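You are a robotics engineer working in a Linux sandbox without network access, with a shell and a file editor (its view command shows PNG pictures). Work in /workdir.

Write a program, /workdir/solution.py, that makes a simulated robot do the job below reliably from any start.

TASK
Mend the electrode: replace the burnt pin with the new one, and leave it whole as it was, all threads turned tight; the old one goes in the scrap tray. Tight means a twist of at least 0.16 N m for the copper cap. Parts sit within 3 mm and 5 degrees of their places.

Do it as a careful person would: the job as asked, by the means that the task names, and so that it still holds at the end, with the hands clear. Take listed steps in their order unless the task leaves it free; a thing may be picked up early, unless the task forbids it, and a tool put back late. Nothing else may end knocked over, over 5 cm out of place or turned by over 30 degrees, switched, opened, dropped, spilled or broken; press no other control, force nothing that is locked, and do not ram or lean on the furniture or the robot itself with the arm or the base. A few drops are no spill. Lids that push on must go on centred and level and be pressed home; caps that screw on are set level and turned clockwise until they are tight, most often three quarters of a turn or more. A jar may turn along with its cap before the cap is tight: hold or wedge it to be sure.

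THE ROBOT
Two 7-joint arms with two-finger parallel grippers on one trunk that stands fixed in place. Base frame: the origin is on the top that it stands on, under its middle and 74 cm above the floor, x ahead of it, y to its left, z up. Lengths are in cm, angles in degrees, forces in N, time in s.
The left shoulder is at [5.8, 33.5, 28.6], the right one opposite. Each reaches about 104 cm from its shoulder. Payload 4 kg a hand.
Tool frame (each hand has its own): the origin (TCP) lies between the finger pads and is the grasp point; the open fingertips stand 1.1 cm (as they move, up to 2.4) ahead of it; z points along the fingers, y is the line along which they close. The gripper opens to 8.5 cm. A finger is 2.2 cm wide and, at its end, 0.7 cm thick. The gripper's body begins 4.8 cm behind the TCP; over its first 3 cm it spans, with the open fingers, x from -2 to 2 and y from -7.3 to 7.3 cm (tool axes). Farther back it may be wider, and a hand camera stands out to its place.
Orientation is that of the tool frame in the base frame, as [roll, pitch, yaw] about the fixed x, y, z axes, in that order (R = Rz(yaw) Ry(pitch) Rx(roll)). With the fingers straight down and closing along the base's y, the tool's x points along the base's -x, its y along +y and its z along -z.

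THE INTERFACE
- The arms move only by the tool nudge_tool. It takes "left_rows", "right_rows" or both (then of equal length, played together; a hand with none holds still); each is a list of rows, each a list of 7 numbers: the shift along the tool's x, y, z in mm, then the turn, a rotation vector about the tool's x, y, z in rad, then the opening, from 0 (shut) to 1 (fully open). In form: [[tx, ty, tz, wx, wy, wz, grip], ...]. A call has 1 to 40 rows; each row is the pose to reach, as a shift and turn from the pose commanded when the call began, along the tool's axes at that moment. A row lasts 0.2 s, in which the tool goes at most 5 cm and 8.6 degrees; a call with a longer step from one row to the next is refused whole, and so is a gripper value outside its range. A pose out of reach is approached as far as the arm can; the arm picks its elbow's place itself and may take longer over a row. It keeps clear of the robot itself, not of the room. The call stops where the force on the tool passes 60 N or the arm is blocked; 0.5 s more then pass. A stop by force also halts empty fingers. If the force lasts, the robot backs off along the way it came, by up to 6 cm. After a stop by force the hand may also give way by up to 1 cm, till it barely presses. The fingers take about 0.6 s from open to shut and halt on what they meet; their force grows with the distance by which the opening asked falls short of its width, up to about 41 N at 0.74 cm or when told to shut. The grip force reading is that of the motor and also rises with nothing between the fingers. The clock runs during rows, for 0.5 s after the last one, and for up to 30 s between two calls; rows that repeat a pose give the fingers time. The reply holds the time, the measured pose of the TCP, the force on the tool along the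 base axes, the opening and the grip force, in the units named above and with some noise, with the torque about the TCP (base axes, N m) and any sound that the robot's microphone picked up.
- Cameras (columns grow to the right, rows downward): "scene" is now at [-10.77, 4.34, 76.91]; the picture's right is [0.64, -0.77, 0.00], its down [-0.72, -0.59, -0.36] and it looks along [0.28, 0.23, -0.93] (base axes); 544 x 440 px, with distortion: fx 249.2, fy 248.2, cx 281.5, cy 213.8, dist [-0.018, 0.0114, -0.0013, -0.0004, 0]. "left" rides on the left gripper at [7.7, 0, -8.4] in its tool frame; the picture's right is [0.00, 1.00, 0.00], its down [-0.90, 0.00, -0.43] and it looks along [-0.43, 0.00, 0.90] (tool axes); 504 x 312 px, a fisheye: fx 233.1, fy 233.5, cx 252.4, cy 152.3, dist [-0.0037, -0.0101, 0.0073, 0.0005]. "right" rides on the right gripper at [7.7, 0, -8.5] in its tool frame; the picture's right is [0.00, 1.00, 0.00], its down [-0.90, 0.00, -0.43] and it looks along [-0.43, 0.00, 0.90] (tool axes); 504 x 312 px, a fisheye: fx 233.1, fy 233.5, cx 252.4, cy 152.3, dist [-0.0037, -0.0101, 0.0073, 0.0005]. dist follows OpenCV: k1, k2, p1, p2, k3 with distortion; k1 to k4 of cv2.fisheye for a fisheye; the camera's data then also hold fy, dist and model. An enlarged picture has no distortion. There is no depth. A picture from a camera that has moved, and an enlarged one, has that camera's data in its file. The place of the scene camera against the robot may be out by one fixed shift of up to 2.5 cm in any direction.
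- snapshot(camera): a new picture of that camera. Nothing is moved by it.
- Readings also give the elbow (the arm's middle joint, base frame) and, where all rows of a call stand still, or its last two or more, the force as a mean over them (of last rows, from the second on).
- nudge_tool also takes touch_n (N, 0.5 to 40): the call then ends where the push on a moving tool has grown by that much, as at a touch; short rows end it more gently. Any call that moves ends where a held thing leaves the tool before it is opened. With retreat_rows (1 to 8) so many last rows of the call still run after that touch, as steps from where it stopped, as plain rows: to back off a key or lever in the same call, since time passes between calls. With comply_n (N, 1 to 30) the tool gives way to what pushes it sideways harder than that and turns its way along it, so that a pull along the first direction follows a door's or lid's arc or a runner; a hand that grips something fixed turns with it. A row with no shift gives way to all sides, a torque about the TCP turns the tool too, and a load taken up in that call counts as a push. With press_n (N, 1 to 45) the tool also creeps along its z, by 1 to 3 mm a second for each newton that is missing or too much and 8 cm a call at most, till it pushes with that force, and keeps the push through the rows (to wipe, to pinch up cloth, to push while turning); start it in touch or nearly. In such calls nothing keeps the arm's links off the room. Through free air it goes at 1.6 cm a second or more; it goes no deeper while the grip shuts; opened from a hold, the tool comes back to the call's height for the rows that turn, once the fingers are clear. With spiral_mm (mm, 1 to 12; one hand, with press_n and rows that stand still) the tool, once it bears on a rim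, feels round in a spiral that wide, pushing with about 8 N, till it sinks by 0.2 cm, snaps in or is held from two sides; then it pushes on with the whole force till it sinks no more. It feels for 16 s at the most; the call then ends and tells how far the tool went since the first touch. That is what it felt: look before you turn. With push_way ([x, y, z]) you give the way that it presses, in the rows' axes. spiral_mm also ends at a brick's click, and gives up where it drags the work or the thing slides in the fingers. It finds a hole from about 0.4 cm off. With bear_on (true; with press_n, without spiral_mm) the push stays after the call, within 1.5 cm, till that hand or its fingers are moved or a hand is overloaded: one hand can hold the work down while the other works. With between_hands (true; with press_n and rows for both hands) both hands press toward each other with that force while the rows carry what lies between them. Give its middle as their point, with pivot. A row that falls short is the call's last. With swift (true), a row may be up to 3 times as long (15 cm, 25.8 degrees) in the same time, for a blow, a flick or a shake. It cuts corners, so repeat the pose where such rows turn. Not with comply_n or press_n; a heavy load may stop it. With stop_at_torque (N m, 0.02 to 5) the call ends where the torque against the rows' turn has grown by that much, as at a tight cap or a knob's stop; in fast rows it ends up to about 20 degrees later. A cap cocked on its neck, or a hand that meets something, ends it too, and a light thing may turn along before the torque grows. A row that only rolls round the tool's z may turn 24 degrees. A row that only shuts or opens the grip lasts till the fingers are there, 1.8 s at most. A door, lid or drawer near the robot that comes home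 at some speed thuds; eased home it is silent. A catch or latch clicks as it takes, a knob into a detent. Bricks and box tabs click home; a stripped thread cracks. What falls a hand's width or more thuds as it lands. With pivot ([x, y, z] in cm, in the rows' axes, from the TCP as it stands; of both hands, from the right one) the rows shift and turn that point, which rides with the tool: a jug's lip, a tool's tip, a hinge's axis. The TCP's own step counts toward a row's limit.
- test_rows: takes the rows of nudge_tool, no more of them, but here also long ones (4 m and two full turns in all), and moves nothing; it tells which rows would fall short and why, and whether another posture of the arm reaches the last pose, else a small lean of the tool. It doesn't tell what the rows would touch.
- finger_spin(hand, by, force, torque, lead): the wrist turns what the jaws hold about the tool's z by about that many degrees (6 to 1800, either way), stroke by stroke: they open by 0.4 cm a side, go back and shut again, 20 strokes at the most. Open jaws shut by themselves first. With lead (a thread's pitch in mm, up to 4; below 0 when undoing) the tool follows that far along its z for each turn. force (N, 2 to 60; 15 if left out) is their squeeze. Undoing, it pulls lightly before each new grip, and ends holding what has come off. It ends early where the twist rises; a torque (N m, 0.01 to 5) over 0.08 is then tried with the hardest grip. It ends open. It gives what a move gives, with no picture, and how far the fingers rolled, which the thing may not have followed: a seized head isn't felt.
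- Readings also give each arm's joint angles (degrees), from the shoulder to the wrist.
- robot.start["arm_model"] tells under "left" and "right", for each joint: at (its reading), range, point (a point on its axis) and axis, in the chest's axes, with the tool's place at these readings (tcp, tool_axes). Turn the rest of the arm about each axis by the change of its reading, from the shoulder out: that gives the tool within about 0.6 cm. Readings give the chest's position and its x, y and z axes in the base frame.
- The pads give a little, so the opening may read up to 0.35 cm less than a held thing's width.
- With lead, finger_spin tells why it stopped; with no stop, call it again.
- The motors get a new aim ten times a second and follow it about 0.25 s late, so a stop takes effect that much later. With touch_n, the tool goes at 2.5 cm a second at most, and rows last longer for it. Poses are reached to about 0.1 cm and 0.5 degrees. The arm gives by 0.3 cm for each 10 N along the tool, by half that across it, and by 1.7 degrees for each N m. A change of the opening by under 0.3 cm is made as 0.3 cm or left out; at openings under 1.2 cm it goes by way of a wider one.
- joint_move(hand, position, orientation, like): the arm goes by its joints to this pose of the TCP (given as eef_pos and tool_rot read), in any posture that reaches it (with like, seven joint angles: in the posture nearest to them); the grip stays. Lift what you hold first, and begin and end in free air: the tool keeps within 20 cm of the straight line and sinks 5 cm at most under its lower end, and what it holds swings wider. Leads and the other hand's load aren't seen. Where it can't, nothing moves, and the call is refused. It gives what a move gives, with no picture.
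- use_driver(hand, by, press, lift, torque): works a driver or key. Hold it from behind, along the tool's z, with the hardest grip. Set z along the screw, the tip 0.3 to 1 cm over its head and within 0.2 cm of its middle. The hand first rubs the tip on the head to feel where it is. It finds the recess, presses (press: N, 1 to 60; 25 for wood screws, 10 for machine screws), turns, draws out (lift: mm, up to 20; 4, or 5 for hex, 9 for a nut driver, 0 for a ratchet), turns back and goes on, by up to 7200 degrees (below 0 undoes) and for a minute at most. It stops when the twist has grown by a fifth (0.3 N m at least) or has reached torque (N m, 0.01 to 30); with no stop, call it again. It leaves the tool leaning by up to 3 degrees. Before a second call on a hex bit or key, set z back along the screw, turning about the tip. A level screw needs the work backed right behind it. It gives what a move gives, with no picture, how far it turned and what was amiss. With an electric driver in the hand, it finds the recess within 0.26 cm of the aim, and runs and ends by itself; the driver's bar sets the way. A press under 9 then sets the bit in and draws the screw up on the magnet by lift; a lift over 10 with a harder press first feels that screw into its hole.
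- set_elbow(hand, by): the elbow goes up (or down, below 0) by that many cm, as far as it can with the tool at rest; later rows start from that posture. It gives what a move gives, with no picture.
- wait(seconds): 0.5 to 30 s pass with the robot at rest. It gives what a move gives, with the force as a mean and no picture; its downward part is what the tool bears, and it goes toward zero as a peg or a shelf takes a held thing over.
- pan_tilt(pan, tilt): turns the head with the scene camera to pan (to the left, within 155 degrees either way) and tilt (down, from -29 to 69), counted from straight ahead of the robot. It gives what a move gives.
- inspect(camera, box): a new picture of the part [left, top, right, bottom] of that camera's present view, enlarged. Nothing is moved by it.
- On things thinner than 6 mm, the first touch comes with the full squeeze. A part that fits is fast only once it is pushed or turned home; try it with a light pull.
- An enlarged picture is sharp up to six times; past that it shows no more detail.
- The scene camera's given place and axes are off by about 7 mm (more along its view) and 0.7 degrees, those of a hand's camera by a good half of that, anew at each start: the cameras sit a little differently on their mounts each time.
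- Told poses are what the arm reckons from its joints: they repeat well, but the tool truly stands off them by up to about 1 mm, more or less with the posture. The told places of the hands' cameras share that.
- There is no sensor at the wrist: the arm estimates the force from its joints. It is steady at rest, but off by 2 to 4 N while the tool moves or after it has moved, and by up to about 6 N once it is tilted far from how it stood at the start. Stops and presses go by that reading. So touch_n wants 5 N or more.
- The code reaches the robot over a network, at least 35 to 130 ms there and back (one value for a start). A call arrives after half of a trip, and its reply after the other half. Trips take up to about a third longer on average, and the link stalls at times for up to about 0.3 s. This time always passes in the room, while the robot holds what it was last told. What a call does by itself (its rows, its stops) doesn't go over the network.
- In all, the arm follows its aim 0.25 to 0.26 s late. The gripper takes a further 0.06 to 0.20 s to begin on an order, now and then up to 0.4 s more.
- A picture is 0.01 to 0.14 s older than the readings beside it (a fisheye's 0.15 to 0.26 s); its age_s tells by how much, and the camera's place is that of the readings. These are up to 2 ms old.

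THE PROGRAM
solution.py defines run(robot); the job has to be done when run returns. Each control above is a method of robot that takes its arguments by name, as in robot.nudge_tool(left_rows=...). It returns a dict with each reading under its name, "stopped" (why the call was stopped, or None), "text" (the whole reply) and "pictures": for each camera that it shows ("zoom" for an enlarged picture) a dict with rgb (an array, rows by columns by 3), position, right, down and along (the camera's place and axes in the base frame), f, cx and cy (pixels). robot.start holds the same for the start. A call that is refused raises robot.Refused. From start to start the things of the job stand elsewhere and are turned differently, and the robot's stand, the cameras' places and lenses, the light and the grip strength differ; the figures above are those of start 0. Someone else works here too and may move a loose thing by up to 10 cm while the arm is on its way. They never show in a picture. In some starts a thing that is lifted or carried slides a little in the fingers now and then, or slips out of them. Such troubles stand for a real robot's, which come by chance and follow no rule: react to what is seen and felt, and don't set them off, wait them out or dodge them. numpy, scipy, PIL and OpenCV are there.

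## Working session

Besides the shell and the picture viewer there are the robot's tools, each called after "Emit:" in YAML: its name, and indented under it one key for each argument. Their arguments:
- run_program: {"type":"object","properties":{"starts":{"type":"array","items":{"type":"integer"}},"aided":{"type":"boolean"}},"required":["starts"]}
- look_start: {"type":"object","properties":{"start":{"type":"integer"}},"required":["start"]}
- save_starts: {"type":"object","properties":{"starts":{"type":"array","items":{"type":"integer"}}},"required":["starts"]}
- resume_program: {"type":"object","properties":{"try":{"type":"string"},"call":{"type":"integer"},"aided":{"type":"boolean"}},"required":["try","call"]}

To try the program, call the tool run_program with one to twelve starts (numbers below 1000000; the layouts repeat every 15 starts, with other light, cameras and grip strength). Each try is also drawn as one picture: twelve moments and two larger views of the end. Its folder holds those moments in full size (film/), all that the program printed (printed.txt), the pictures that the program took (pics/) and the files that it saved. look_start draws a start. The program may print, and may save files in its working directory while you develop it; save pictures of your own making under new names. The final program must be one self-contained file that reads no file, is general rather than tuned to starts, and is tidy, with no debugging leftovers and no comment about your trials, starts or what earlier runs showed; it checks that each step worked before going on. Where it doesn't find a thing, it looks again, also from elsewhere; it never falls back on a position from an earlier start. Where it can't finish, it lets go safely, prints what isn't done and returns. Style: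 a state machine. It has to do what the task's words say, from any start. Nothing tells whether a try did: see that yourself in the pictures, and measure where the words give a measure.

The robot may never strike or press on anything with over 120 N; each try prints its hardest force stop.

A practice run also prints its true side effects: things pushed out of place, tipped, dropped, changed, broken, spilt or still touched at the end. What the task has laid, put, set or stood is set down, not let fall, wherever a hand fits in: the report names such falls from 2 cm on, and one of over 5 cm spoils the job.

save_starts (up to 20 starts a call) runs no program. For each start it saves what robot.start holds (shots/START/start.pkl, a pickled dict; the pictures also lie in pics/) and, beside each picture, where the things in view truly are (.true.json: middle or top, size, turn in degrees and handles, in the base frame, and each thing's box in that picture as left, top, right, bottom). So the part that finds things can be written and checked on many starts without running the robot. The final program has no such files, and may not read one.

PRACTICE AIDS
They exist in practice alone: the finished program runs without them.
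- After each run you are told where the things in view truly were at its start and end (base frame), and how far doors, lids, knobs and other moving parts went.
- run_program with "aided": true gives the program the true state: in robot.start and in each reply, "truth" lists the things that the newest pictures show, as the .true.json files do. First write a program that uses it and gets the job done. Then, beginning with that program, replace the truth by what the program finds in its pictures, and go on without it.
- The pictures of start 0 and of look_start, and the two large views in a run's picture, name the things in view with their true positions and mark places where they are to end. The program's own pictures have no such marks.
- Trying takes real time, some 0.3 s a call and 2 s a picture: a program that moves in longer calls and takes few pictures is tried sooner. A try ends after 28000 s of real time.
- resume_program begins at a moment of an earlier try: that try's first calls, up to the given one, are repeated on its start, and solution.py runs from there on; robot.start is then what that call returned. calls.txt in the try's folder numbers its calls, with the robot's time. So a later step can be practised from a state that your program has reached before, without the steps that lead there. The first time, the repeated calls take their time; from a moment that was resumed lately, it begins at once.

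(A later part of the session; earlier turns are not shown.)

```bash
cd /workdir/dev; cat mk.sh; wc -l src/*.py debug.py; cat src/a_geometry.py src/b_vision.py
```

```text
#!/bin/bash
cd /workdir/dev
if [ "$1" = final ]; then cat src/[a-e]_*.py > ../solution.py; else cat src/[a-e]_*.py debug.py > ../solution.py; fi
python -m pyflakes ../solution.py 2>/dev/null; python -c "compile(open('../solution.py').read(),'s','exec')"; wc -l ../solution.py
  226 src/a_geometry.py
  187 src/b_vision.py
  215 src/c_bench.py
  172 src/d_arm.py
  681 src/e_job.py
   55 debug.py
 1536 total
"""Mends the welding electrode: cap off, burnt pin to the scrap tray, new pin in, cap on tight.

Lengths are in cm, angles in degrees.  The parts are found in the hand cameras' pictures: a colour
template gives the rough place, and the part's known outline, fitted to the edges of an enlarged
picture, gives the exact one.  Each camera is first calibrated on the fingers of its own hand.
"""
from collections import Counter, namedtuple
from functools import partial

import cv2
import numpy as np
from scipy.spatial.transform import Rotation

UP = np.array([0.0, 0.0, 1.0])


# ------------------------------------------------------------------------------------- geometry

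def wrap(angle):
    return (angle + 180.0) % 360.0 - 180.0


def unit(vectors):
    return vectors / np.maximum(np.linalg.norm(vectors, axis=-1, keepdims=True), 1e-9)


def bearing(vector):
    return np.degrees(np.arctan2(vector[1], vector[0]))


def heading(angle):
    return np.array([np.cos(np.radians(angle)), np.sin(np.radians(angle)), 0.0])


def turn(vector):
    """The matrix of a rotation vector in degrees."""
    return Rotation.from_rotvec(np.radians(vector)).as_matrix()


def turn_of(matrix):
    return Rotation.from_matrix(matrix).as_rotvec(degrees=True)


def lattice(*axes):
    return np.stack(np.meshgrid(*axes, indexing="ij"), -1).reshape(-1, len(axes)).astype(float)


def span(half, step):
    count = int(round(half / step))
    return np.arange(-count, count + 1) * step


def circle(radius, height, count):
    angle = np.linspace(0.0, 2 * np.pi, count, endpoint=False)
    return np.stack([radius * np.cos(angle), radius * np.sin(angle), np.full(count, height)], 1)


def segment(start, end, count):
    """Points along a line, short of its ends, and the line's direction at each."""
    start, end = np.asarray(start, float), np.asarray(end, float)
    share = np.linspace(0.1, 0.9, count)[:, None]
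    return start + share * (end - start), np.tile(unit(end - start), (count, 1))


class Pose:
    """A place p and axes R.  Calling it carries points from its frame into its parent's."""

    def __init__(self, p=(0.0, 0.0, 0.0), R=None):
        self.p = np.array(p, float)
        self.R = np.eye(3) if R is None else np.array(R, float)

    def __call__(self, points):
        return np.asarray(points, float) @ self.R.T + self.p

    def __matmul__(self, other):
        return Pose(self(other.p), self.R @ other.R)

    def inverse(self):
        return Pose(-self.R.T @ self.p, self.R.T)

    def shifted(self, shift):
        return Pose(self.p + shift, self.R)

    def at_height(self, z):
        return Pose([self.p[0], self.p[1], z], self.R)

    def rolled(self, angle):
        return Pose(self.p, self.R @ turn(UP * angle))

    @property
    def axis(self):
        return self.R[:, 2]

    @property
    def tilt(self):
        return np.degrees(np.arccos(np.clip(self.R[2, 2], -1.0, 1.0)))


def tool_axes(azimuth, lean=0.0):
    """Fingers down, the camera's side toward the azimuth, the tips leaning that way by lean."""
    return turn(UP * azimuth) @ turn([0.0, -lean, 0.0]) @ np.diag([1.0, -1.0, -1.0])


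def azimuth_of(pose):
    return bearing(pose.R[:, 1]) + 90.0


def lean_of(pose):
    return np.degrees(np.arctan2(pose.R[2, 0], -pose.R[2, 2]))


# --------------------------------------------------------------------------------------- shapes

class Turned:
    """A turned part about its z axis, with an optional hexagon at its foot and a hole in its top.

    profile: (z, radius, crisp) from the foot up; crisp marks the rings that show as an edge.
    """

    def __init__(self, profile, hexagon=None, hole=None):
        self.profile, self.hexagon, self.hole = profile, hexagon, hole
        self.z, self.radius = np.array(profile, float).T[:2]
        self.length = self.z[-1]
        self.cloud = np.vstack([circle(r, z, 24) for z, r, _ in profile])
        if hexagon:
            self.corners = circle(hexagon[0] / np.cos(np.pi / 6), 0.0, 6)
            self.cloud = np.vstack([self.cloud, self.corners, self.corners + UP * hexagon[1]])

    def holds(self, points, margin=0.02):
        z, across = points[..., 2], points[..., :2]
        radius = np.interp(z, self.z, self.radius, left=0.0, right=0.0)
        inside = np.linalg.norm(across, axis=-1) < radius - margin
        if self.hexagon:
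            half, height = self.hexagon
            flats = np.abs(across @ circle(1.0, 0.0, 12)[1:6:2, :2].T).max(-1)
            inside |= (flats < half - margin) & (z > 0.0) & (z < height)
        return inside

    def faces(self, band, points, eye):
        """Whether the band that begins at that ring faces the eye, at these points of it."""
        rise, flare = np.diff(self.z)[band], np.diff(self.radius)[band]
        return ((unit(points * [1, 1, 0]) * rise - UP * flare) * (eye - points)).sum(1) > 0

    def edges(self, eye):
        """Points of all creases and outlines for an eye at that place, with their directions."""
        pieces = []
        for index, (z, r, crisp) in enumerate(self.profile):
            points = circle(r, z, 48 if r > 0.9 else 32 if r > 0.3 else 8)
            if not crisp:
                points = points[self.faces(index - 1, points, eye) != self.faces(index, points, eye)]
            pieces.append((points, unit(np.cross(UP, points))))
        for z in (self.length,) if self.hole else ():
            points = circle(self.hole, z, 32)
            pieces.append((points, unit(np.cross(UP, points))))
        for (z0, r0, _), (z1, r1, _) in zip(self.profile, self.profile[1:]):
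            if z1 - z0 < 0.3 or (self.hexagon and z0 < self.hexagon[1]):
                continue
            cosine = (r0 - (eye[2] - z0) * (r0 - r1) / (z1 - z0)) / max(np.hypot(*eye[:2]), 1e-6)
            for side in (-1, 1) if abs(cosine) < 1 else ():
                out = heading(bearing(eye) + side * np.degrees(np.arccos(cosine)))
                pieces.append(segment(out * r0 + UP * z0, out * r1 + UP * z1, 2 + int(4 * (z1 - z0))))
        if self.hexagon:
            height = self.hexagon[1]
            for a, b in zip(self.corners, np.roll(self.corners, 1, 0)):
                pieces += [segment(a, b, 10), segment(a, a + UP * height, 8)]
                for end, other in ((a, b), (b, a)):
                    pieces.append(segment(end + UP * height, 0.7 * end + 0.3 * other + UP * height, 3))
        return tuple(np.vstack(part) for part in zip(*pieces))


class Wires:
    """A shape that is known by some straight edges alone."""

    def __init__(self, lines):
        self.lines = tuple(np.vstack(part) for part in zip(*(segment(*line) for line in lines)))

    def holds(self, points):
        return np.zeros(points.shape[:-1], bool)

    def edges(self, eye):
        return self.lines


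def fingertip(width):
    """How far the fingertips stand ahead of the TCP at that opening."""
    return 2.4 - 1.3 * (width / 8.5) ** 2


def hand_boxes(width):
    """Boxes (low corner, high corner) that hold the +y half of the hand, in the tool frame."""
    tip, gap = fingertip(width), width / 2
    return np.array([[[-1.1, gap, tip - 1.0], [1.1, gap + 0.75, tip]],
                     [[-1.1, gap, tip - 3.75], [1.1, gap + 1.6, tip - 1.0]],
                     [[-2.0, gap + 0.3, -5.0], [2.0, gap + 2.4, tip - 3.75]],
                     [[-2.0, 0.0, -9.0], [2.0, 6.2 + width / 8, -5.0]],
                     [[-5.5, 0.0, -17.0], [4.0, 4.0, -8.5]],
                     [[6.3, 0.0, -11.5], [10.0, 1.5, -7.8]],
                     [[4.0, 0.0, -17.0], [7.7, 5.0, -14.0]],
                     [[-4.5, 0.0, -30.0], [4.5, 4.5, -17.0]]])


def box_points(box, step):
    return lattice(*(np.linspace(a, b, int(np.ceil((b - a) / step)) + 1) for a, b in box.T))


def hand_points(width):
    half = np.vstack([box_points(box, step) for box, step
                      in zip(hand_boxes(width), (0.5, 0.8, 1.2, 2.0, 2.5, 1.5, 2.5, 3.5))])
    return np.vstack([half, half * [1, -1, 1]])


CAP = Turned([(0.0, 1.45, 0), (2.4, 1.48, 0), (2.89, 1.48, 1), (3.5, 1.195, 1)],
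             hexagon=(1.5, 2.4), hole=0.523)
PIN = Turned([(0.0, 0.7, 1), (2.62, 0.7, 1), (2.62, 0.475, 1), (4.85, 0.475, 0), (5.6, 0.125, 1)])
BODY = Turned([(2.2, 1.69, 1), (6.7, 1.685, 1), (6.7, 1.04, 0), (7.97, 1.04, 1)], hole=0.81)
WHOLE = Turned([(2.2, 1.69, 1), (6.7, 1.685, 1), (6.7, 1.48, 0), (9.59, 1.48, 1), (10.2, 1.195, 1),
                (10.2, 0.5, 1), (11.15, 0.475, 0), (11.9, 0.125, 1)])
OPEN_PADS = Wires([((x0, side * y0, z0), (x1, side * y1, z1), count) for side in (1, -1)
                   for (x0, y0, z0), (x1, y1, z1), count in (
                       ((1.1, 4.403, 0.7), (1.1, 4.403, -2.583), 20),
                       ((1.1, 4.905, 0.7), (1.1, 4.905, -2.583), 20),
                       ((1.1, 4.4, -2.583), (1.1, 4.86, -2.583), 6),
                       ((0.706, 4.4, -2.583), (0.706, 4.75, -2.583), 6),
                       ((0.5, 4.25, 1.161), (-0.5, 4.25, 1.161), 6),
                       ((-1.094, 4.25, 0.5), (-1.094, 4.25, -2.583), 10),
                       ((0.95, 4.3, 1.04), (0.95, 4.85, 1.04), 6))])


# ------------------------------------------------------------------------------------- pictures

def sample(image, pixels):
    """The image at these pixels (..., 2), interpolated; zero outside it."""
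    flat = pixels.reshape(-1, 2).astype(np.float32)
    grid = np.vstack([flat, np.zeros((-len(flat) % 1024, 2), np.float32)]).reshape(-1, 1024, 2)
    values = cv2.remap(image, grid, None, cv2.INTER_LINEAR).reshape(-1, *image.shape[2:])
    return values[:len(flat)].reshape(*pixels.shape[:-1], *image.shape[2:])


def grown(mask, pixels):
    return cv2.dilate(mask.astype(np.uint8), np.ones((2 * pixels + 1,) * 2, np.uint8)) > 0


class View:
    """A hand camera's picture, with the pose of the camera and of the hand that carries it."""

    def __init__(self, picture, tool, mount, width):
        self.picture, self.tool, self.width = picture, tool, width
        self.camera = tool @ mount
        self.rgb = cv2.GaussianBlur(np.asarray(picture["rgb"], np.float32), (0, 0), 0.8)
        self.size = np.array(self.rgb.shape[1::-1])
        hue, strength, self.light = cv2.split(cv2.cvtColor(self.rgb / 255, cv2.COLOR_RGB2HSV))
        lit = self.light > 0.07
        self.red = lit & (strength > 0.42) & (np.abs(wrap(hue + 2)) < 11)
        self.green = lit & (strength > 0.15) & (hue > 85) & (hue < 178)
        fringe = grown(self.red, 2) & grown(self.green, 2)
        self.copper = lit & (strength > 0.3) & (hue > 10) & (hue < 41) & ~fringe

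    def bend(self, angle):
        return np.polyval([*self.picture["dist"][::-1], 1.0], np.minimum(angle, 1.3) ** 2)

    def project(self, points):
        lens = self.picture
        local = self.camera.inverse()(points)
        if lens.get("model") == "fisheye":
            angle = np.arctan2(np.linalg.norm(local[..., :2], axis=-1), local[..., 2])
            plane = unit(local[..., :2]) * (angle * self.bend(angle))[..., None]
        else:
            plane = local[..., :2] / np.maximum(local[..., 2:], 0.1)
        return plane * [lens["f"], lens.get("fy", lens["f"])] + [lens["cx"], lens["cy"]]

    def ray(self, pixel):
        """The direction in which a pixel of a fisheye picture looks."""
        lens = self.picture
        plane = (np.array(pixel) - [lens["cx"], lens["cy"]]) / [lens["f"], lens["fy"]]
        angle = bent = np.linalg.norm(plane)
        for _ in range(3):
            angle = bent / self.bend(angle)
        return self.camera.R @ np.append(unit(plane) * np.sin(angle), np.cos(angle))

    def along(self, ray, height):
        """Where a ray from the camera comes down to that height."""
        return self.camera.p + ray * (height - self.camera.p[2]) / min(ray[2], -0.1)

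    def read(self, image, points):
        return sample(image.astype(np.float32), self.project(points))

    def shadow(self, clouds):
        """The pixels that these convex clouds of points cover."""
        mask = np.zeros(self.rgb.shape[:2], np.uint8)
        for cloud in clouds:
            cv2.fillConvexPoly(mask, cv2.convexHull(self.project(cloud).round().astype(np.int32)), 1)
        return grown(mask, 1)

    def hand_shadow(self):
        halves = [box_points(box, 1.5) for box in hand_boxes(self.width)[:4]]
        return self.shadow(self.tool(half * [1, side, 1]) for half in halves for side in (1, -1))

    def blobs(self, mask, height):
        """The ray to each patch of the mask, and its area in cm2 if it lies at that height."""
        mask = cv2.morphologyEx(mask.astype(np.uint8), cv2.MORPH_OPEN, np.ones((2, 2), np.uint8))
        _, _, stats, centres = cv2.connectedComponentsWithStats(mask)
        rays = [self.ray(centre) for centre in centres[1:]]
        return [(ray, pixels * self.pixel_size(self.along(ray, height)) ** 2)
                for ray, pixels in zip(rays, stats[1:, cv2.CC_STAT_AREA]) if pixels >= 8]

    def frames(self, pixels, border=3):
        return ((pixels > border) & (pixels < self.size - border)).all(-1)

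    def pixel_size(self, point):
        return np.linalg.norm(point - self.camera.p) / self.picture["f"]

    def behind_fingers(self, points):
        local = self.tool.inverse()(points)
        local[..., 1] = np.abs(local[..., 1])
        boxes = hand_boxes(self.width)[:3]
        return ((local[..., None, :] > boxes[:, 0] + [0.0, 0.03, 0.0])
                & (local[..., None, :] < boxes[:, 1])).all(-1).any(-1)

    def grain(self, blur):
        """The strength (up to 1) and doubled direction of the picture's edges."""
        dx, dy = (cv2.Sobel(self.rgb, cv2.CV_32F, *order) / 8 for order in ((1, 0), (0, 1)))
        xx, yy, xy = (dx * dx).sum(2), (dy * dy).sum(2), (dx * dy).sum(2)
        field = np.dstack([xx - yy, 2 * xy]) / (xx + yy + 25.0)[..., None]
        return cv2.GaussianBlur(field, (0, 0), blur)


class Outline:
    """The edges of a shape that one view should show, for a supposed pose."""

    def __init__(self, view, shape, pose, hiding=()):
        self.view = view
        eye = pose.inverse()(view.camera.p)
        points, ways = shape.edges(eye)
        depths = np.r_[0.04:3.0:0.06, 3.0:10.0:0.2]
        rays = points[:, None] + unit(eye - points)[:, None] * depths[:, None]
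        hidden = shape.holds(rays)
        if isinstance(shape, Turned):
            hidden |= view.behind_fingers(pose(rays))
        for other, place in hiding:
            hidden |= other.holds((place.inverse() @ pose)(rays))
        seen = ~hidden.any(1) & view.frames(view.project(pose(points)))
        self.points = points[seen]
        self.pixels = view.project(pose(self.points))
        self.ways = unit(view.project(pose(self.points + 0.01 * ways[seen])) - self.pixels)
        self.normals = self.ways[:, ::-1] * [1, -1]

    def agreement(self, grain, pose, shifts):
        """How well the picture's edges follow the outline, for each shift of the pose."""
        x, y = self.normals.T
        found = sample(grain, self.view.project(pose(self.points) + shifts[:, None]))
        return (found * np.stack([x * x - y * y, 2 * x * y], 1)).sum((1, 2)) / max(len(x), 30)

    def match(self, reach):
        """For each point, the pixels from it to the best edge nearby and that edge's weight."""
        steps = np.arange(-reach - 2, reach + 3)
        across = self.pixels[:, None] + self.normals[:, None] * steps[:, None]
        colours = sum(sample(self.view.rgb, across + self.ways[:, None] * k) for k in (-2, 0, 2)) / 3
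        slope = np.linalg.norm(colours[:, 2:] - colours[:, :-2], axis=2) / 2
        before, here, after = slope[:, :-2], slope[:, 1:-1], slope[:, 2:]
        weight = here ** 2 / (here ** 2 + 9.0) * ((here > before) & (here >= after))
        offset = steps[2:-2] + 0.5 * (after - before) / np.maximum(2 * here - before - after, 1e-6)
        best = np.argmax(weight * np.exp(-(steps[2:-2] / (reach + 1.0)) ** 2), axis=1)
        rows = np.arange(len(best))
        return np.clip(offset[rows, best], -reach, reach), weight[rows, best]


def nudged(pose, change, axes):
    return Pose(pose.p + axes @ change[:3], turn(axes @ change[3:]) @ pose.R)


def refine(views, shape, start, spread, axes=np.eye(3), hiding=(), reaches=(6, 4, 3, 2, 2)):
    """Fits a pose to the views' edges and tells what share of the outline they bear out.

    spread: how far the pose may be off, in shift and turn along the given axes (0 holds it).
    """
    spread, change, share = np.array(spread, float), np.zeros(6), 0.0
    for reach in reaches:
        pose = nudged(start, change, axes)
        slopes, errors, weights = [], [], []
        for view in views:
            outline = Outline(view, shape, pose, hiding)
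            if len(outline.points) < 10:
                continue
            moved = np.stack([view.project(nudged(start, change + step, axes)(outline.points))
                              for step in np.diag(spread * 1e-3)], 1)
            slopes.append(((moved - outline.pixels[:, None]) * outline.normals[:, None]).sum(2) * 1e3)
            error, weight = outline.match(reach)
            errors.append(error)
            weights.append(weight)
        if not slopes:
            return start, 0.0
        slope, error, weight = (np.concatenate(part) for part in (slopes, errors, weights))
        step, so_far = np.zeros(6), change / np.maximum(spread, 1e-9)
        for _ in range(4):
            trust = weight / (1 + ((error - slope @ step) / (0.3 * reach)) ** 2) / 4
            step = np.linalg.solve(slope.T @ (slope * trust[:, None]) + np.eye(6),
                                   slope.T @ (trust * error) - so_far)
        change = change + step * spread
        share = float((weight * (np.abs(error - slope @ step) < 1.2)).sum() / max(len(error), 40))
    return nudged(start, change, axes), share


def fit(views, shape, starts, shifts, spread, axes=np.eye(3), hiding=(), blur=2.0, tries=4):
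    """Tries each starting pose at each shift, refines the likeliest and returns the best."""
    grains = [view.grain(blur) for view in views]
    scores = np.array([sum(Outline(view, shape, start, hiding).agreement(grain, start, shifts)
                           for view, grain in zip(views, grains)) for start in starts])
    results = []
    for _ in range(tries):
        which, where = np.unravel_index(np.argmax(scores), scores.shape)
        results.append(refine(views, shape, starts[which].shifted(shifts[where]), spread, axes, hiding))
        scores[max(0, which - 1):which + 2, np.linalg.norm(shifts - shifts[where], axis=1) < 0.12] = -9
    return max(results, key=lambda result: result[1])
```

```bash
cd /workdir/dev; cat src/c_bench.py src/d_arm.py
```

```text
# ---------------------------------------------------------------------------------------- bench

PLATE, PLATE_TOP = np.array([4.0, 6.0]), 2.2
TRAY, TRAY_FLOOR, TRAY_TOP = np.array([5.0, 6.5]), 0.4, 2.8
NECK_TOP, PIN_SEAT, CAP_SEAT, THREAD_START, PITCH = 7.97, 6.3, 6.7, 7.15, 0.15
ARM_BASES = {"left": np.array([5.8, 33.5, 0.0]), "right": np.array([5.8, -33.5, 0.0])}


class Block:
    """An upright obstacle: a rectangle of these half sides, grown by a radius, up to a height."""

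    def __init__(self, pose, half, radius, top):
        self.local, self.half, self.radius, self.top = pose.inverse(), np.array(half), radius, top

    def beside(self, points):
        over = np.abs(self.local(points)[..., :2]) - self.half
        return np.linalg.norm(np.maximum(over, 0), axis=-1) + np.minimum(over.max(-1), 0) - self.radius

    def distance(self, points):
        return apart(self.beside(points), points[..., 2] - self.top)


def apart(beside, above):
    """The distance from an upright thing, given how far beside and above it a point is."""
    return (np.hypot(np.maximum(beside, 0), np.maximum(above, 0))
            + np.minimum(np.maximum(beside, above), 0))


ROBOT_BLOCKS = [*(Block(Pose(base), (0, 0), 5.2, 36.0) for base in ARM_BASES.values()),
                Block(Pose(), (0, 0), 5.2, 7.0), Block(Pose(), (7.5, 3.0), 0.0, 12.0),
                Block(Pose([-2.0, 0.0, 0.0]), (0, 0), 3.0, 80.0),
                Block(Pose([-54.0, 0.0, 0.0]), (50, 99), 0.0, 30.0)]


class Part:
    """A loose part and what is known of its place.

    width: between the jaws; heart: the height of the middle of its copper colour; hold_upright
    and hold_lying: how far from its foot the fingertips take it; shaft: its pin's colour.
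    """

    def __init__(self, name, shape, width, heart, hold_upright, hold_lying, shaft=None):
        self.name, self.shape, self.width, self.heart = name, shape, width, heart
        self.hold_upright, self.hold_lying, self.shaft = hold_upright, hold_lying, shaft
        self.pose = None
        self.lost_at = None

    def cloud(self):
        return self.pose(self.shape.cloud)

    def middle(self):
        return self.pose(UP * self.shape.length / 2)

    def block(self):
        pose = Pose(self.middle(), turn(UP * bearing(self.pose.axis)))
        reach = np.abs(pose.inverse()(self.cloud())[:, :2]).max(0)
        return Block(pose, reach - reach.min(), reach.min(), self.cloud()[:, 2].max())

    def spread(self, pose):
        """How far such a resting pose may be off."""
        if pose.p[2] > PIN_SEAT - 0.5:
            return [0.2, 0.2, 0.4, 2.0, 2.0, 3.0 if self.shape.hexagon else 0.0]
        if 15 < pose.tilt < 165:
            return [0.5, 0.5, 0.05, 2.0, 2.0, 5.0]
        return [0.5, 0.5, 0.0, 0.0, 0.0, 3.0 if self.shape.hexagon else 0.0]

    def stances(self):
        """The ways it can rest on a level top: each a list of turns, the likeliest way first."""
        spins = [turn(UP * yaw) for yaw in range(0, 60 if self.shape.hexagon else 1, 5)]
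        ways = [spins, [turn(UP * yaw) @ turn([90.0, 0.0, 0.0]) for yaw in range(0, 360, 4)]]
        if self.shape.hexagon:
            ways.append([spin @ turn([180.0, 0.0, 0.0]) for spin in spins])
        return ways

    def looks_right(self, view, pose):
        """Whether the picture has this part's colours where the pose puts it."""
        if not self.shaft:
            return view.read(view.copper, pose(circle(1.3, 2.0, 24))).mean() > 0.5
        shaft = pose(np.vstack([circle(0.2, z, 6) for z in (4.4, 4.7, 5.0)]))
        light = np.median(view.read(view.light, shaft))
        if self.shaft == "white":
            return light > 0.4 and view.read(view.green | view.red | view.copper, shaft).mean() < 0.5
        return light < 0.4


class Bench:
    """What stands on the bench, and where its bare green top has been seen."""

    STEP = 0.5
    CELLS = lattice(np.arange(-10, 50, STEP), np.arange(-55, 55, STEP), [0.0]).reshape(120, 220, 3)

    def __init__(self, parts):
        self.parts = parts
        self.electrode = self.tray = None
        self.bare = np.zeros(self.CELLS.shape[:2], bool)
        self.clutter = np.zeros(self.bare.shape, np.float32)

    def observe(self, view):
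        self.bare |= view.read(view.green, self.CELLS) > 0.9
        known = self.bare.copy()
        for pose, half in ((self.electrode, PLATE), (self.tray, TRAY)):
            if pose:
                known |= Block(pose, half, 1.5, 0.0).beside(self.CELLS) < 0
        self.clutter = self.STEP * cv2.distanceTransform(known.astype(np.uint8), cv2.DIST_L2, 5)

    def mark_taken(self, point):
        self.bare &= np.linalg.norm((self.CELLS - point)[..., :2], axis=2) > 2.5

    def blocks(self, but=None):
        blocks = [part.block() for part in self.parts if part.pose and part is not but]
        if self.electrode:
            blocks += [Block(self.electrode, PLATE, 0.0, PLATE_TOP),
                       Block(self.electrode, (0.0, 2.7), 0.6, 5.0),
                       Block(self.electrode, (0.0, 0.0), 1.7, CAP_SEAT),
                       Block(self.electrode, (0.0, 0.0), 1.1, NECK_TOP)]
            blocks += [Block(self.electrode @ Pose(bolt), (0.0, 0.0), 0.55, 2.7)
                       for bolt in lattice([-2.75, 2.75], [-4.75, 4.75], [0.0])]
        if self.tray:
            for way in (*np.eye(3)[:2], *-np.eye(3)[:2]):
                wall = self.tray @ Pose(way * np.append(TRAY - 0.2, 0.0))
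                blocks.append(Block(wall, (TRAY - 0.2) * (way[:2] == 0), 0.2, TRAY_TOP))
        return blocks

    def gaps(self, points, but=None):
        """The least distance of the points from each obstacle, the robot and unknown things."""
        cells = (points[:, 1::-1] - self.CELLS[0, 0, 1::-1]) / self.STEP
        unknown = apart(sample(self.clutter, cells) - 0.2, points[:, 2] - 2.0).min()
        return np.array([unknown, *(block.distance(points).min()
                                    for block in self.blocks(but) + ROBOT_BLOCKS)])

    def support(self, point):
        """The height of the top on which a thing at that point rests."""
        if Block(self.electrode, PLATE, 0.0, 0.0).beside(point) < 0:
            return PLATE_TOP
        return TRAY_FLOOR if self.in_tray(point) else 0.0

    def in_tray(self, points):
        return self.tray is not None and (Block(self.tray, TRAY, 0.0, 0.0).beside(points) < 0).all()

    def on_electrode(self, pose):
        return np.linalg.norm((pose.p - self.electrode.p)[:2]) < 1.0 and pose.p[2] > PIN_SEAT - 0.5

    def spots(self, but):
        """Some roomy places near the electrode and well away from the robot, each with its cost."""
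        room = self.STEP * cv2.distanceTransform(self.bare.astype(np.uint8), cv2.DIST_L2, 5)
        for block in self.blocks(but):
            room = np.minimum(room, block.beside(self.CELLS))
        cost = 0.06 * np.linalg.norm(self.CELLS - self.electrode.p, axis=2) + np.maximum(6.0 - room, 0)
        for centre, keep in ((ARM_BASES["left"], 27.0), (ARM_BASES["right"], 27.0), (0.0, 17.0)):
            cost += 0.3 * np.maximum(keep - np.linalg.norm(self.CELLS - centre, axis=2), 0)
        cost[room < 2.5] = np.inf
        for _ in range(5):
            best = np.unravel_index(np.argmin(cost), cost.shape)
            if np.isfinite(cost[best]):
                yield self.CELLS[best], cost[best]
            cost[np.linalg.norm(self.CELLS - self.CELLS[best], axis=2) < 4.0] = np.inf

    def electrode_shadow(self, view):
        nipples = box_points(np.array([[-0.7, -3.4, 3.6], [0.7, 3.4, 5.0]]), 2.0)
        return view.shadow([self.electrode(BODY.cloud * [1.1, 1.1, 1.0]), self.electrode(nipples)])


def frame_points(half, height):
    """Points round a rectangle of these half sides."""
    points = lattice(np.linspace(-1, 1, 7), np.linspace(-1, 1, 9), [1.0])
    return points[np.abs(points[:, :2]).max(1) == 1] * [*half, height]


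def match_rectangle(view, image, inside, outside, centres):
    """The pose that best puts the inside points on the image's high values, the rest on low."""
    best = None
    for yaw in range(-90, 90, 3):
        R = turn(UP * yaw)
        scores = (view.read(image, centres[:, None] + inside @ R.T).mean(1)
                  - 0.5 * view.read(image, centres[:, None] + outside @ R.T).mean(1))
        if best is None or scores.max() > best[0]:
            best = scores.max(), Pose(centres[np.argmax(scores)], R)
    return best[1]


def plate_pose(view, centre):
    """The electrode's pose at that centre, turned as its plate is."""
    return match_rectangle(view, ~view.green, frame_points(PLATE - 0.4, PLATE_TOP),
                           frame_points(PLATE + 0.8, 1.0), centre[None] * [1, 1, 0])


TRAY_POINTS = np.vstack([frame_points(TRAY - 0.4, TRAY_TOP), frame_points(TRAY - 0.8, TRAY_FLOOR)])


def tray_evidence(view):
    """For each pixel: 1 if it is red, -1 if it is not, 0 if the hand hides it."""
    return np.where(view.red, 1.0, -1.0) * ~view.hand_shadow()


def tray_shares(view, pose):
    """The shares of a tray at that pose that show red, and that show another colour."""
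    seen = view.read(tray_evidence(view), pose(TRAY_POINTS))
    return (seen > 0).mean(), (seen < 0).mean()


def tray_pose(view):
    """The scrap tray's pose, if nearly all of it shows in the view."""
    image = tray_evidence(view)
    for ray, area in view.blobs(image > 0, TRAY_TOP):
        if area < 50:
            continue
        pose = Pose(view.along(ray, 1.5) * [1, 1, 0])
        for half, step in ((4.0, 0.8), (0.8, 0.2)):
            centres = pose.p + lattice(span(half, step), span(half, step), [0.0])
            pose = match_rectangle(view, image, TRAY_POINTS, frame_points(TRAY + 0.9, 1.5), centres)
        if tray_shares(view, pose)[0] > 0.8:
            return pose
    return None


# ------------------------------------------------------------------------------------------ arm

FULL_OPEN = 8.5


class Setback(Exception):
    """A step did not work out, so that things must be looked at anew."""


def mismatch(a, b):
    """How far apart two tool poses put the TCP and the things near it."""
    points = [[0.0, 0.0, 0.0], [0.0, 0.0, 5.0], [4.0, 0.0, 0.0]]
    return np.linalg.norm(a(points) - b(points), axis=1).max()


class Arm:
    """One arm with its gripper and camera.

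    aim is the pose last commanded; load is the loose part held, and grasp its pose in the tool.
    """

    def __init__(self, robot, name):
        self.robot, self.name, self.base = robot, name, ARM_BASES[name]
        self.side = 1 if name == "right" else -1
        self.reply = robot.start
        self.aim, self.opening = self.tool, FULL_OPEN
        self.load = self.grasp = None
        self.lens = robot.start["pictures"][name]
        axes = np.array([self.lens[way] for way in ("right", "down", "along")]).T
        self.mount = self.tool.inverse() @ Pose(self.lens["position"], turn(turn_of(axes)))
        self.calibrated = False

    @property
    def tool(self):
        turned = Rotation.from_euler("xyz", self.reply[self.name + "_tool_rot"], degrees=True)
        return Pose(self.reply[self.name + "_eef_pos"], turned.as_matrix())

    @property
    def width(self):
        return float(self.reply[self.name + "_grip_width"])

    def twist(self, pose):
        """About how far the wrist is wound up at that pose."""
        return wrap(azimuth_of(pose) - bearing(pose.p - self.base))

    def path(self, start, goal, step=4.0, sweep=8.0):
        """Poses from start to goal that turn the hand the way that its wrist can go."""
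        spin = (bearing(goal.p - self.base) + self.twist(goal)
                - bearing(start.p - self.base) - self.twist(start))
        swing = turn_of(turn(-spin * UP) @ goal.R @ start.R.T)
        count = max(np.linalg.norm(goal.p - start.p) / step, (abs(spin) + np.linalg.norm(swing)) / sweep)
        return [Pose(start.p + share * (goal.p - start.p),
                     turn(share * spin * UP) @ turn(share * swing) @ start.R)
                for share in np.linspace(0.0, 1.0, int(count) + 2)[1:]]

    def rows(self, poses):
        steps = [self.aim.inverse() @ pose for pose in poses]
        return {self.name + "_rows": [[*(10 * step.p).tolist(), *np.radians(turn_of(step.R)).tolist(),
                                       float(self.opening / FULL_OPEN)] for step in steps]}

    def reaches(self, poses):
        """Whether the arm can go through these poses, one after the other."""
        chain = [self.aim]
        for pose in poses:
            chain += self.path(chain[-1], pose, 15.0, 45.0)
        try:
            return "every row is in reach" in self.robot.test_rows(**self.rows(chain[1:]))["text"]
        except self.robot.Refused:
            return False

    def play(self, poses, **options):
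        """Goes through the poses in one call; False if it was stopped on the way."""
        start = self.aim
        self.reply = self.robot.nudge_tool(**self.rows(poses), **options)
        self.aim = poses[-1]
        if "on the row's line" in self.reply["text"]:
            way = unit(self.aim.p - start.p)
            self.aim = Pose(start.p + way * (way @ (self.tool.p - start.p)), start.R)
        elif self.reply["stopped"] or "press_n" in options:
            self.aim = self.tool
        self.feel_load()
        return not self.reply["stopped"]

    def feel_load(self):
        if self.load and self.width < 0.5 * self.load.width:
            part, self.load = self.load, None
            part.pose, part.lost_at = None, (self.tool @ self.grasp).p
            self.reply = self.robot.wait(seconds=3.0)
            raise Setback(f"the {part.name} slipped out of the fingers")

    def move(self, goal, step=4.0, within=0.4):
        """Goes to the goal through free air and corrects what it is off by."""
        for _ in range(3):
            poses = self.path(self.aim, goal, step) + [goal, goal]
            for first in range(0, len(poses), 20):
                if not self.play(poses[first:first + 20]):
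                    raise Setback(f"the {self.name} arm was stopped: {self.reply['stopped']}")
            if mismatch(self.tool, goal) < within:
                return
            self.aim = self.tool
        if mismatch(self.tool, goal) > 0.5:
            raise Setback(f"the {self.name} arm fell short of its aim")

    def lower(self, goal, force, slack):
        """Goes down to the goal, or to a firm touch; False if that is over slack above it."""
        for _ in range(4):
            before = self.tool.p[2]
            step = max(0.2, (self.aim.p[2] - goal.p[2]) / 30)
            self.play(self.path(self.aim, goal, step), touch_n=force)
            if self.tool.p[2] - goal.p[2] < slack:
                return True
            if before - self.tool.p[2] < 0.15:
                break
        return False

    def roll(self, angle, step=20.0, **options):
        """Turns the hand about its own axis, clockwise from above; False if it was stopped."""
        shares = np.linspace(0.0, 1.0, int(np.ceil(abs(angle) / step)) + 1)[1:]
        return self.play([self.aim.rolled(angle * share) for share in shares], **options)

    def grip(self, opening):
        self.opening = min(opening, FULL_OPEN)
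        self.play([self.aim] * 3)

    def swing_to(self, place, azimuth):
        """Goes by the joints to a place high over the bench, with the elbow up."""
        goal = Pose(place, tool_axes(azimuth))
        like = [self.side * bearing(goal.p - self.base), 20, 0, 90, 0, 70, self.side * self.twist(goal)]
        turned = Rotation.from_matrix(goal.R).as_euler("xyz", degrees=True)
        try:
            self.reply = self.robot.joint_move(hand=self.name, position=goal.p.tolist(),
                                               orientation=turned.tolist(), like=[float(v) for v in like])
            self.aim = self.tool
        except self.robot.Refused:
            self.move(goal)

    def park(self):
        if self.aim.p[2] < 24.0:
            self.move(self.aim.at_height(24.0))
        self.swing_to([30.0, -62.0 * self.side, 34.0], -40.0 * self.side)

    def snapshot(self):
        self.reply = self.robot.snapshot(camera=self.name)
        return View(self.reply["pictures"][self.name], self.tool, self.mount, self.width)

    def zoom(self, point, half):
        """An enlarged view of what lies within half cm of the point; None if it is out of sight."""
        wide = View(self.lens, self.tool, self.mount, self.width)
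        centre, reach = wide.project(point), max(36.0, half / wide.pixel_size(point))
        if not wide.frames(centre, 15):
            return None
        box = np.clip([centre - reach, centre + reach], 0, wide.size).round().astype(int)
        self.reply = self.robot.inspect(camera=self.name, box=box.ravel().tolist())
        return View(self.reply["pictures"]["zoom"], self.tool, self.mount, self.width)

    def calibrate(self):
        """Finds how the camera truly sits on the hand, from the edges of the open fingers."""
        self.grip(FULL_OPEN)
        for _ in range(4):
            pictures = [self.zoom(self.tool([0.5, side * 4.5, -0.7]), 2.7).picture for side in (1, -1)]
            views = [View(picture, Pose(), self.mount, FULL_OPEN) for picture in pictures]
            shifts = lattice(span(1.2, 0.06), span(1.2, 0.06), span(1.5, 0.15)) @ self.mount.R.T
            spread = [0.5, 0.5, 0.5, 0.4, 0.4, 0.4]
            pads, _ = fit(views, OPEN_PADS, [Pose()], shifts, spread, blur=3.0)
            pads, share = refine(views, OPEN_PADS, pads, spread)
            if share > 0.75:
                self.mount, self.calibrated = pads.inverse() @ self.mount, True
                return
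            self.move(self.aim.rolled(-25.0 * self.side))
        raise Setback(f"the {self.name} camera does not show its fingers clearly")
```

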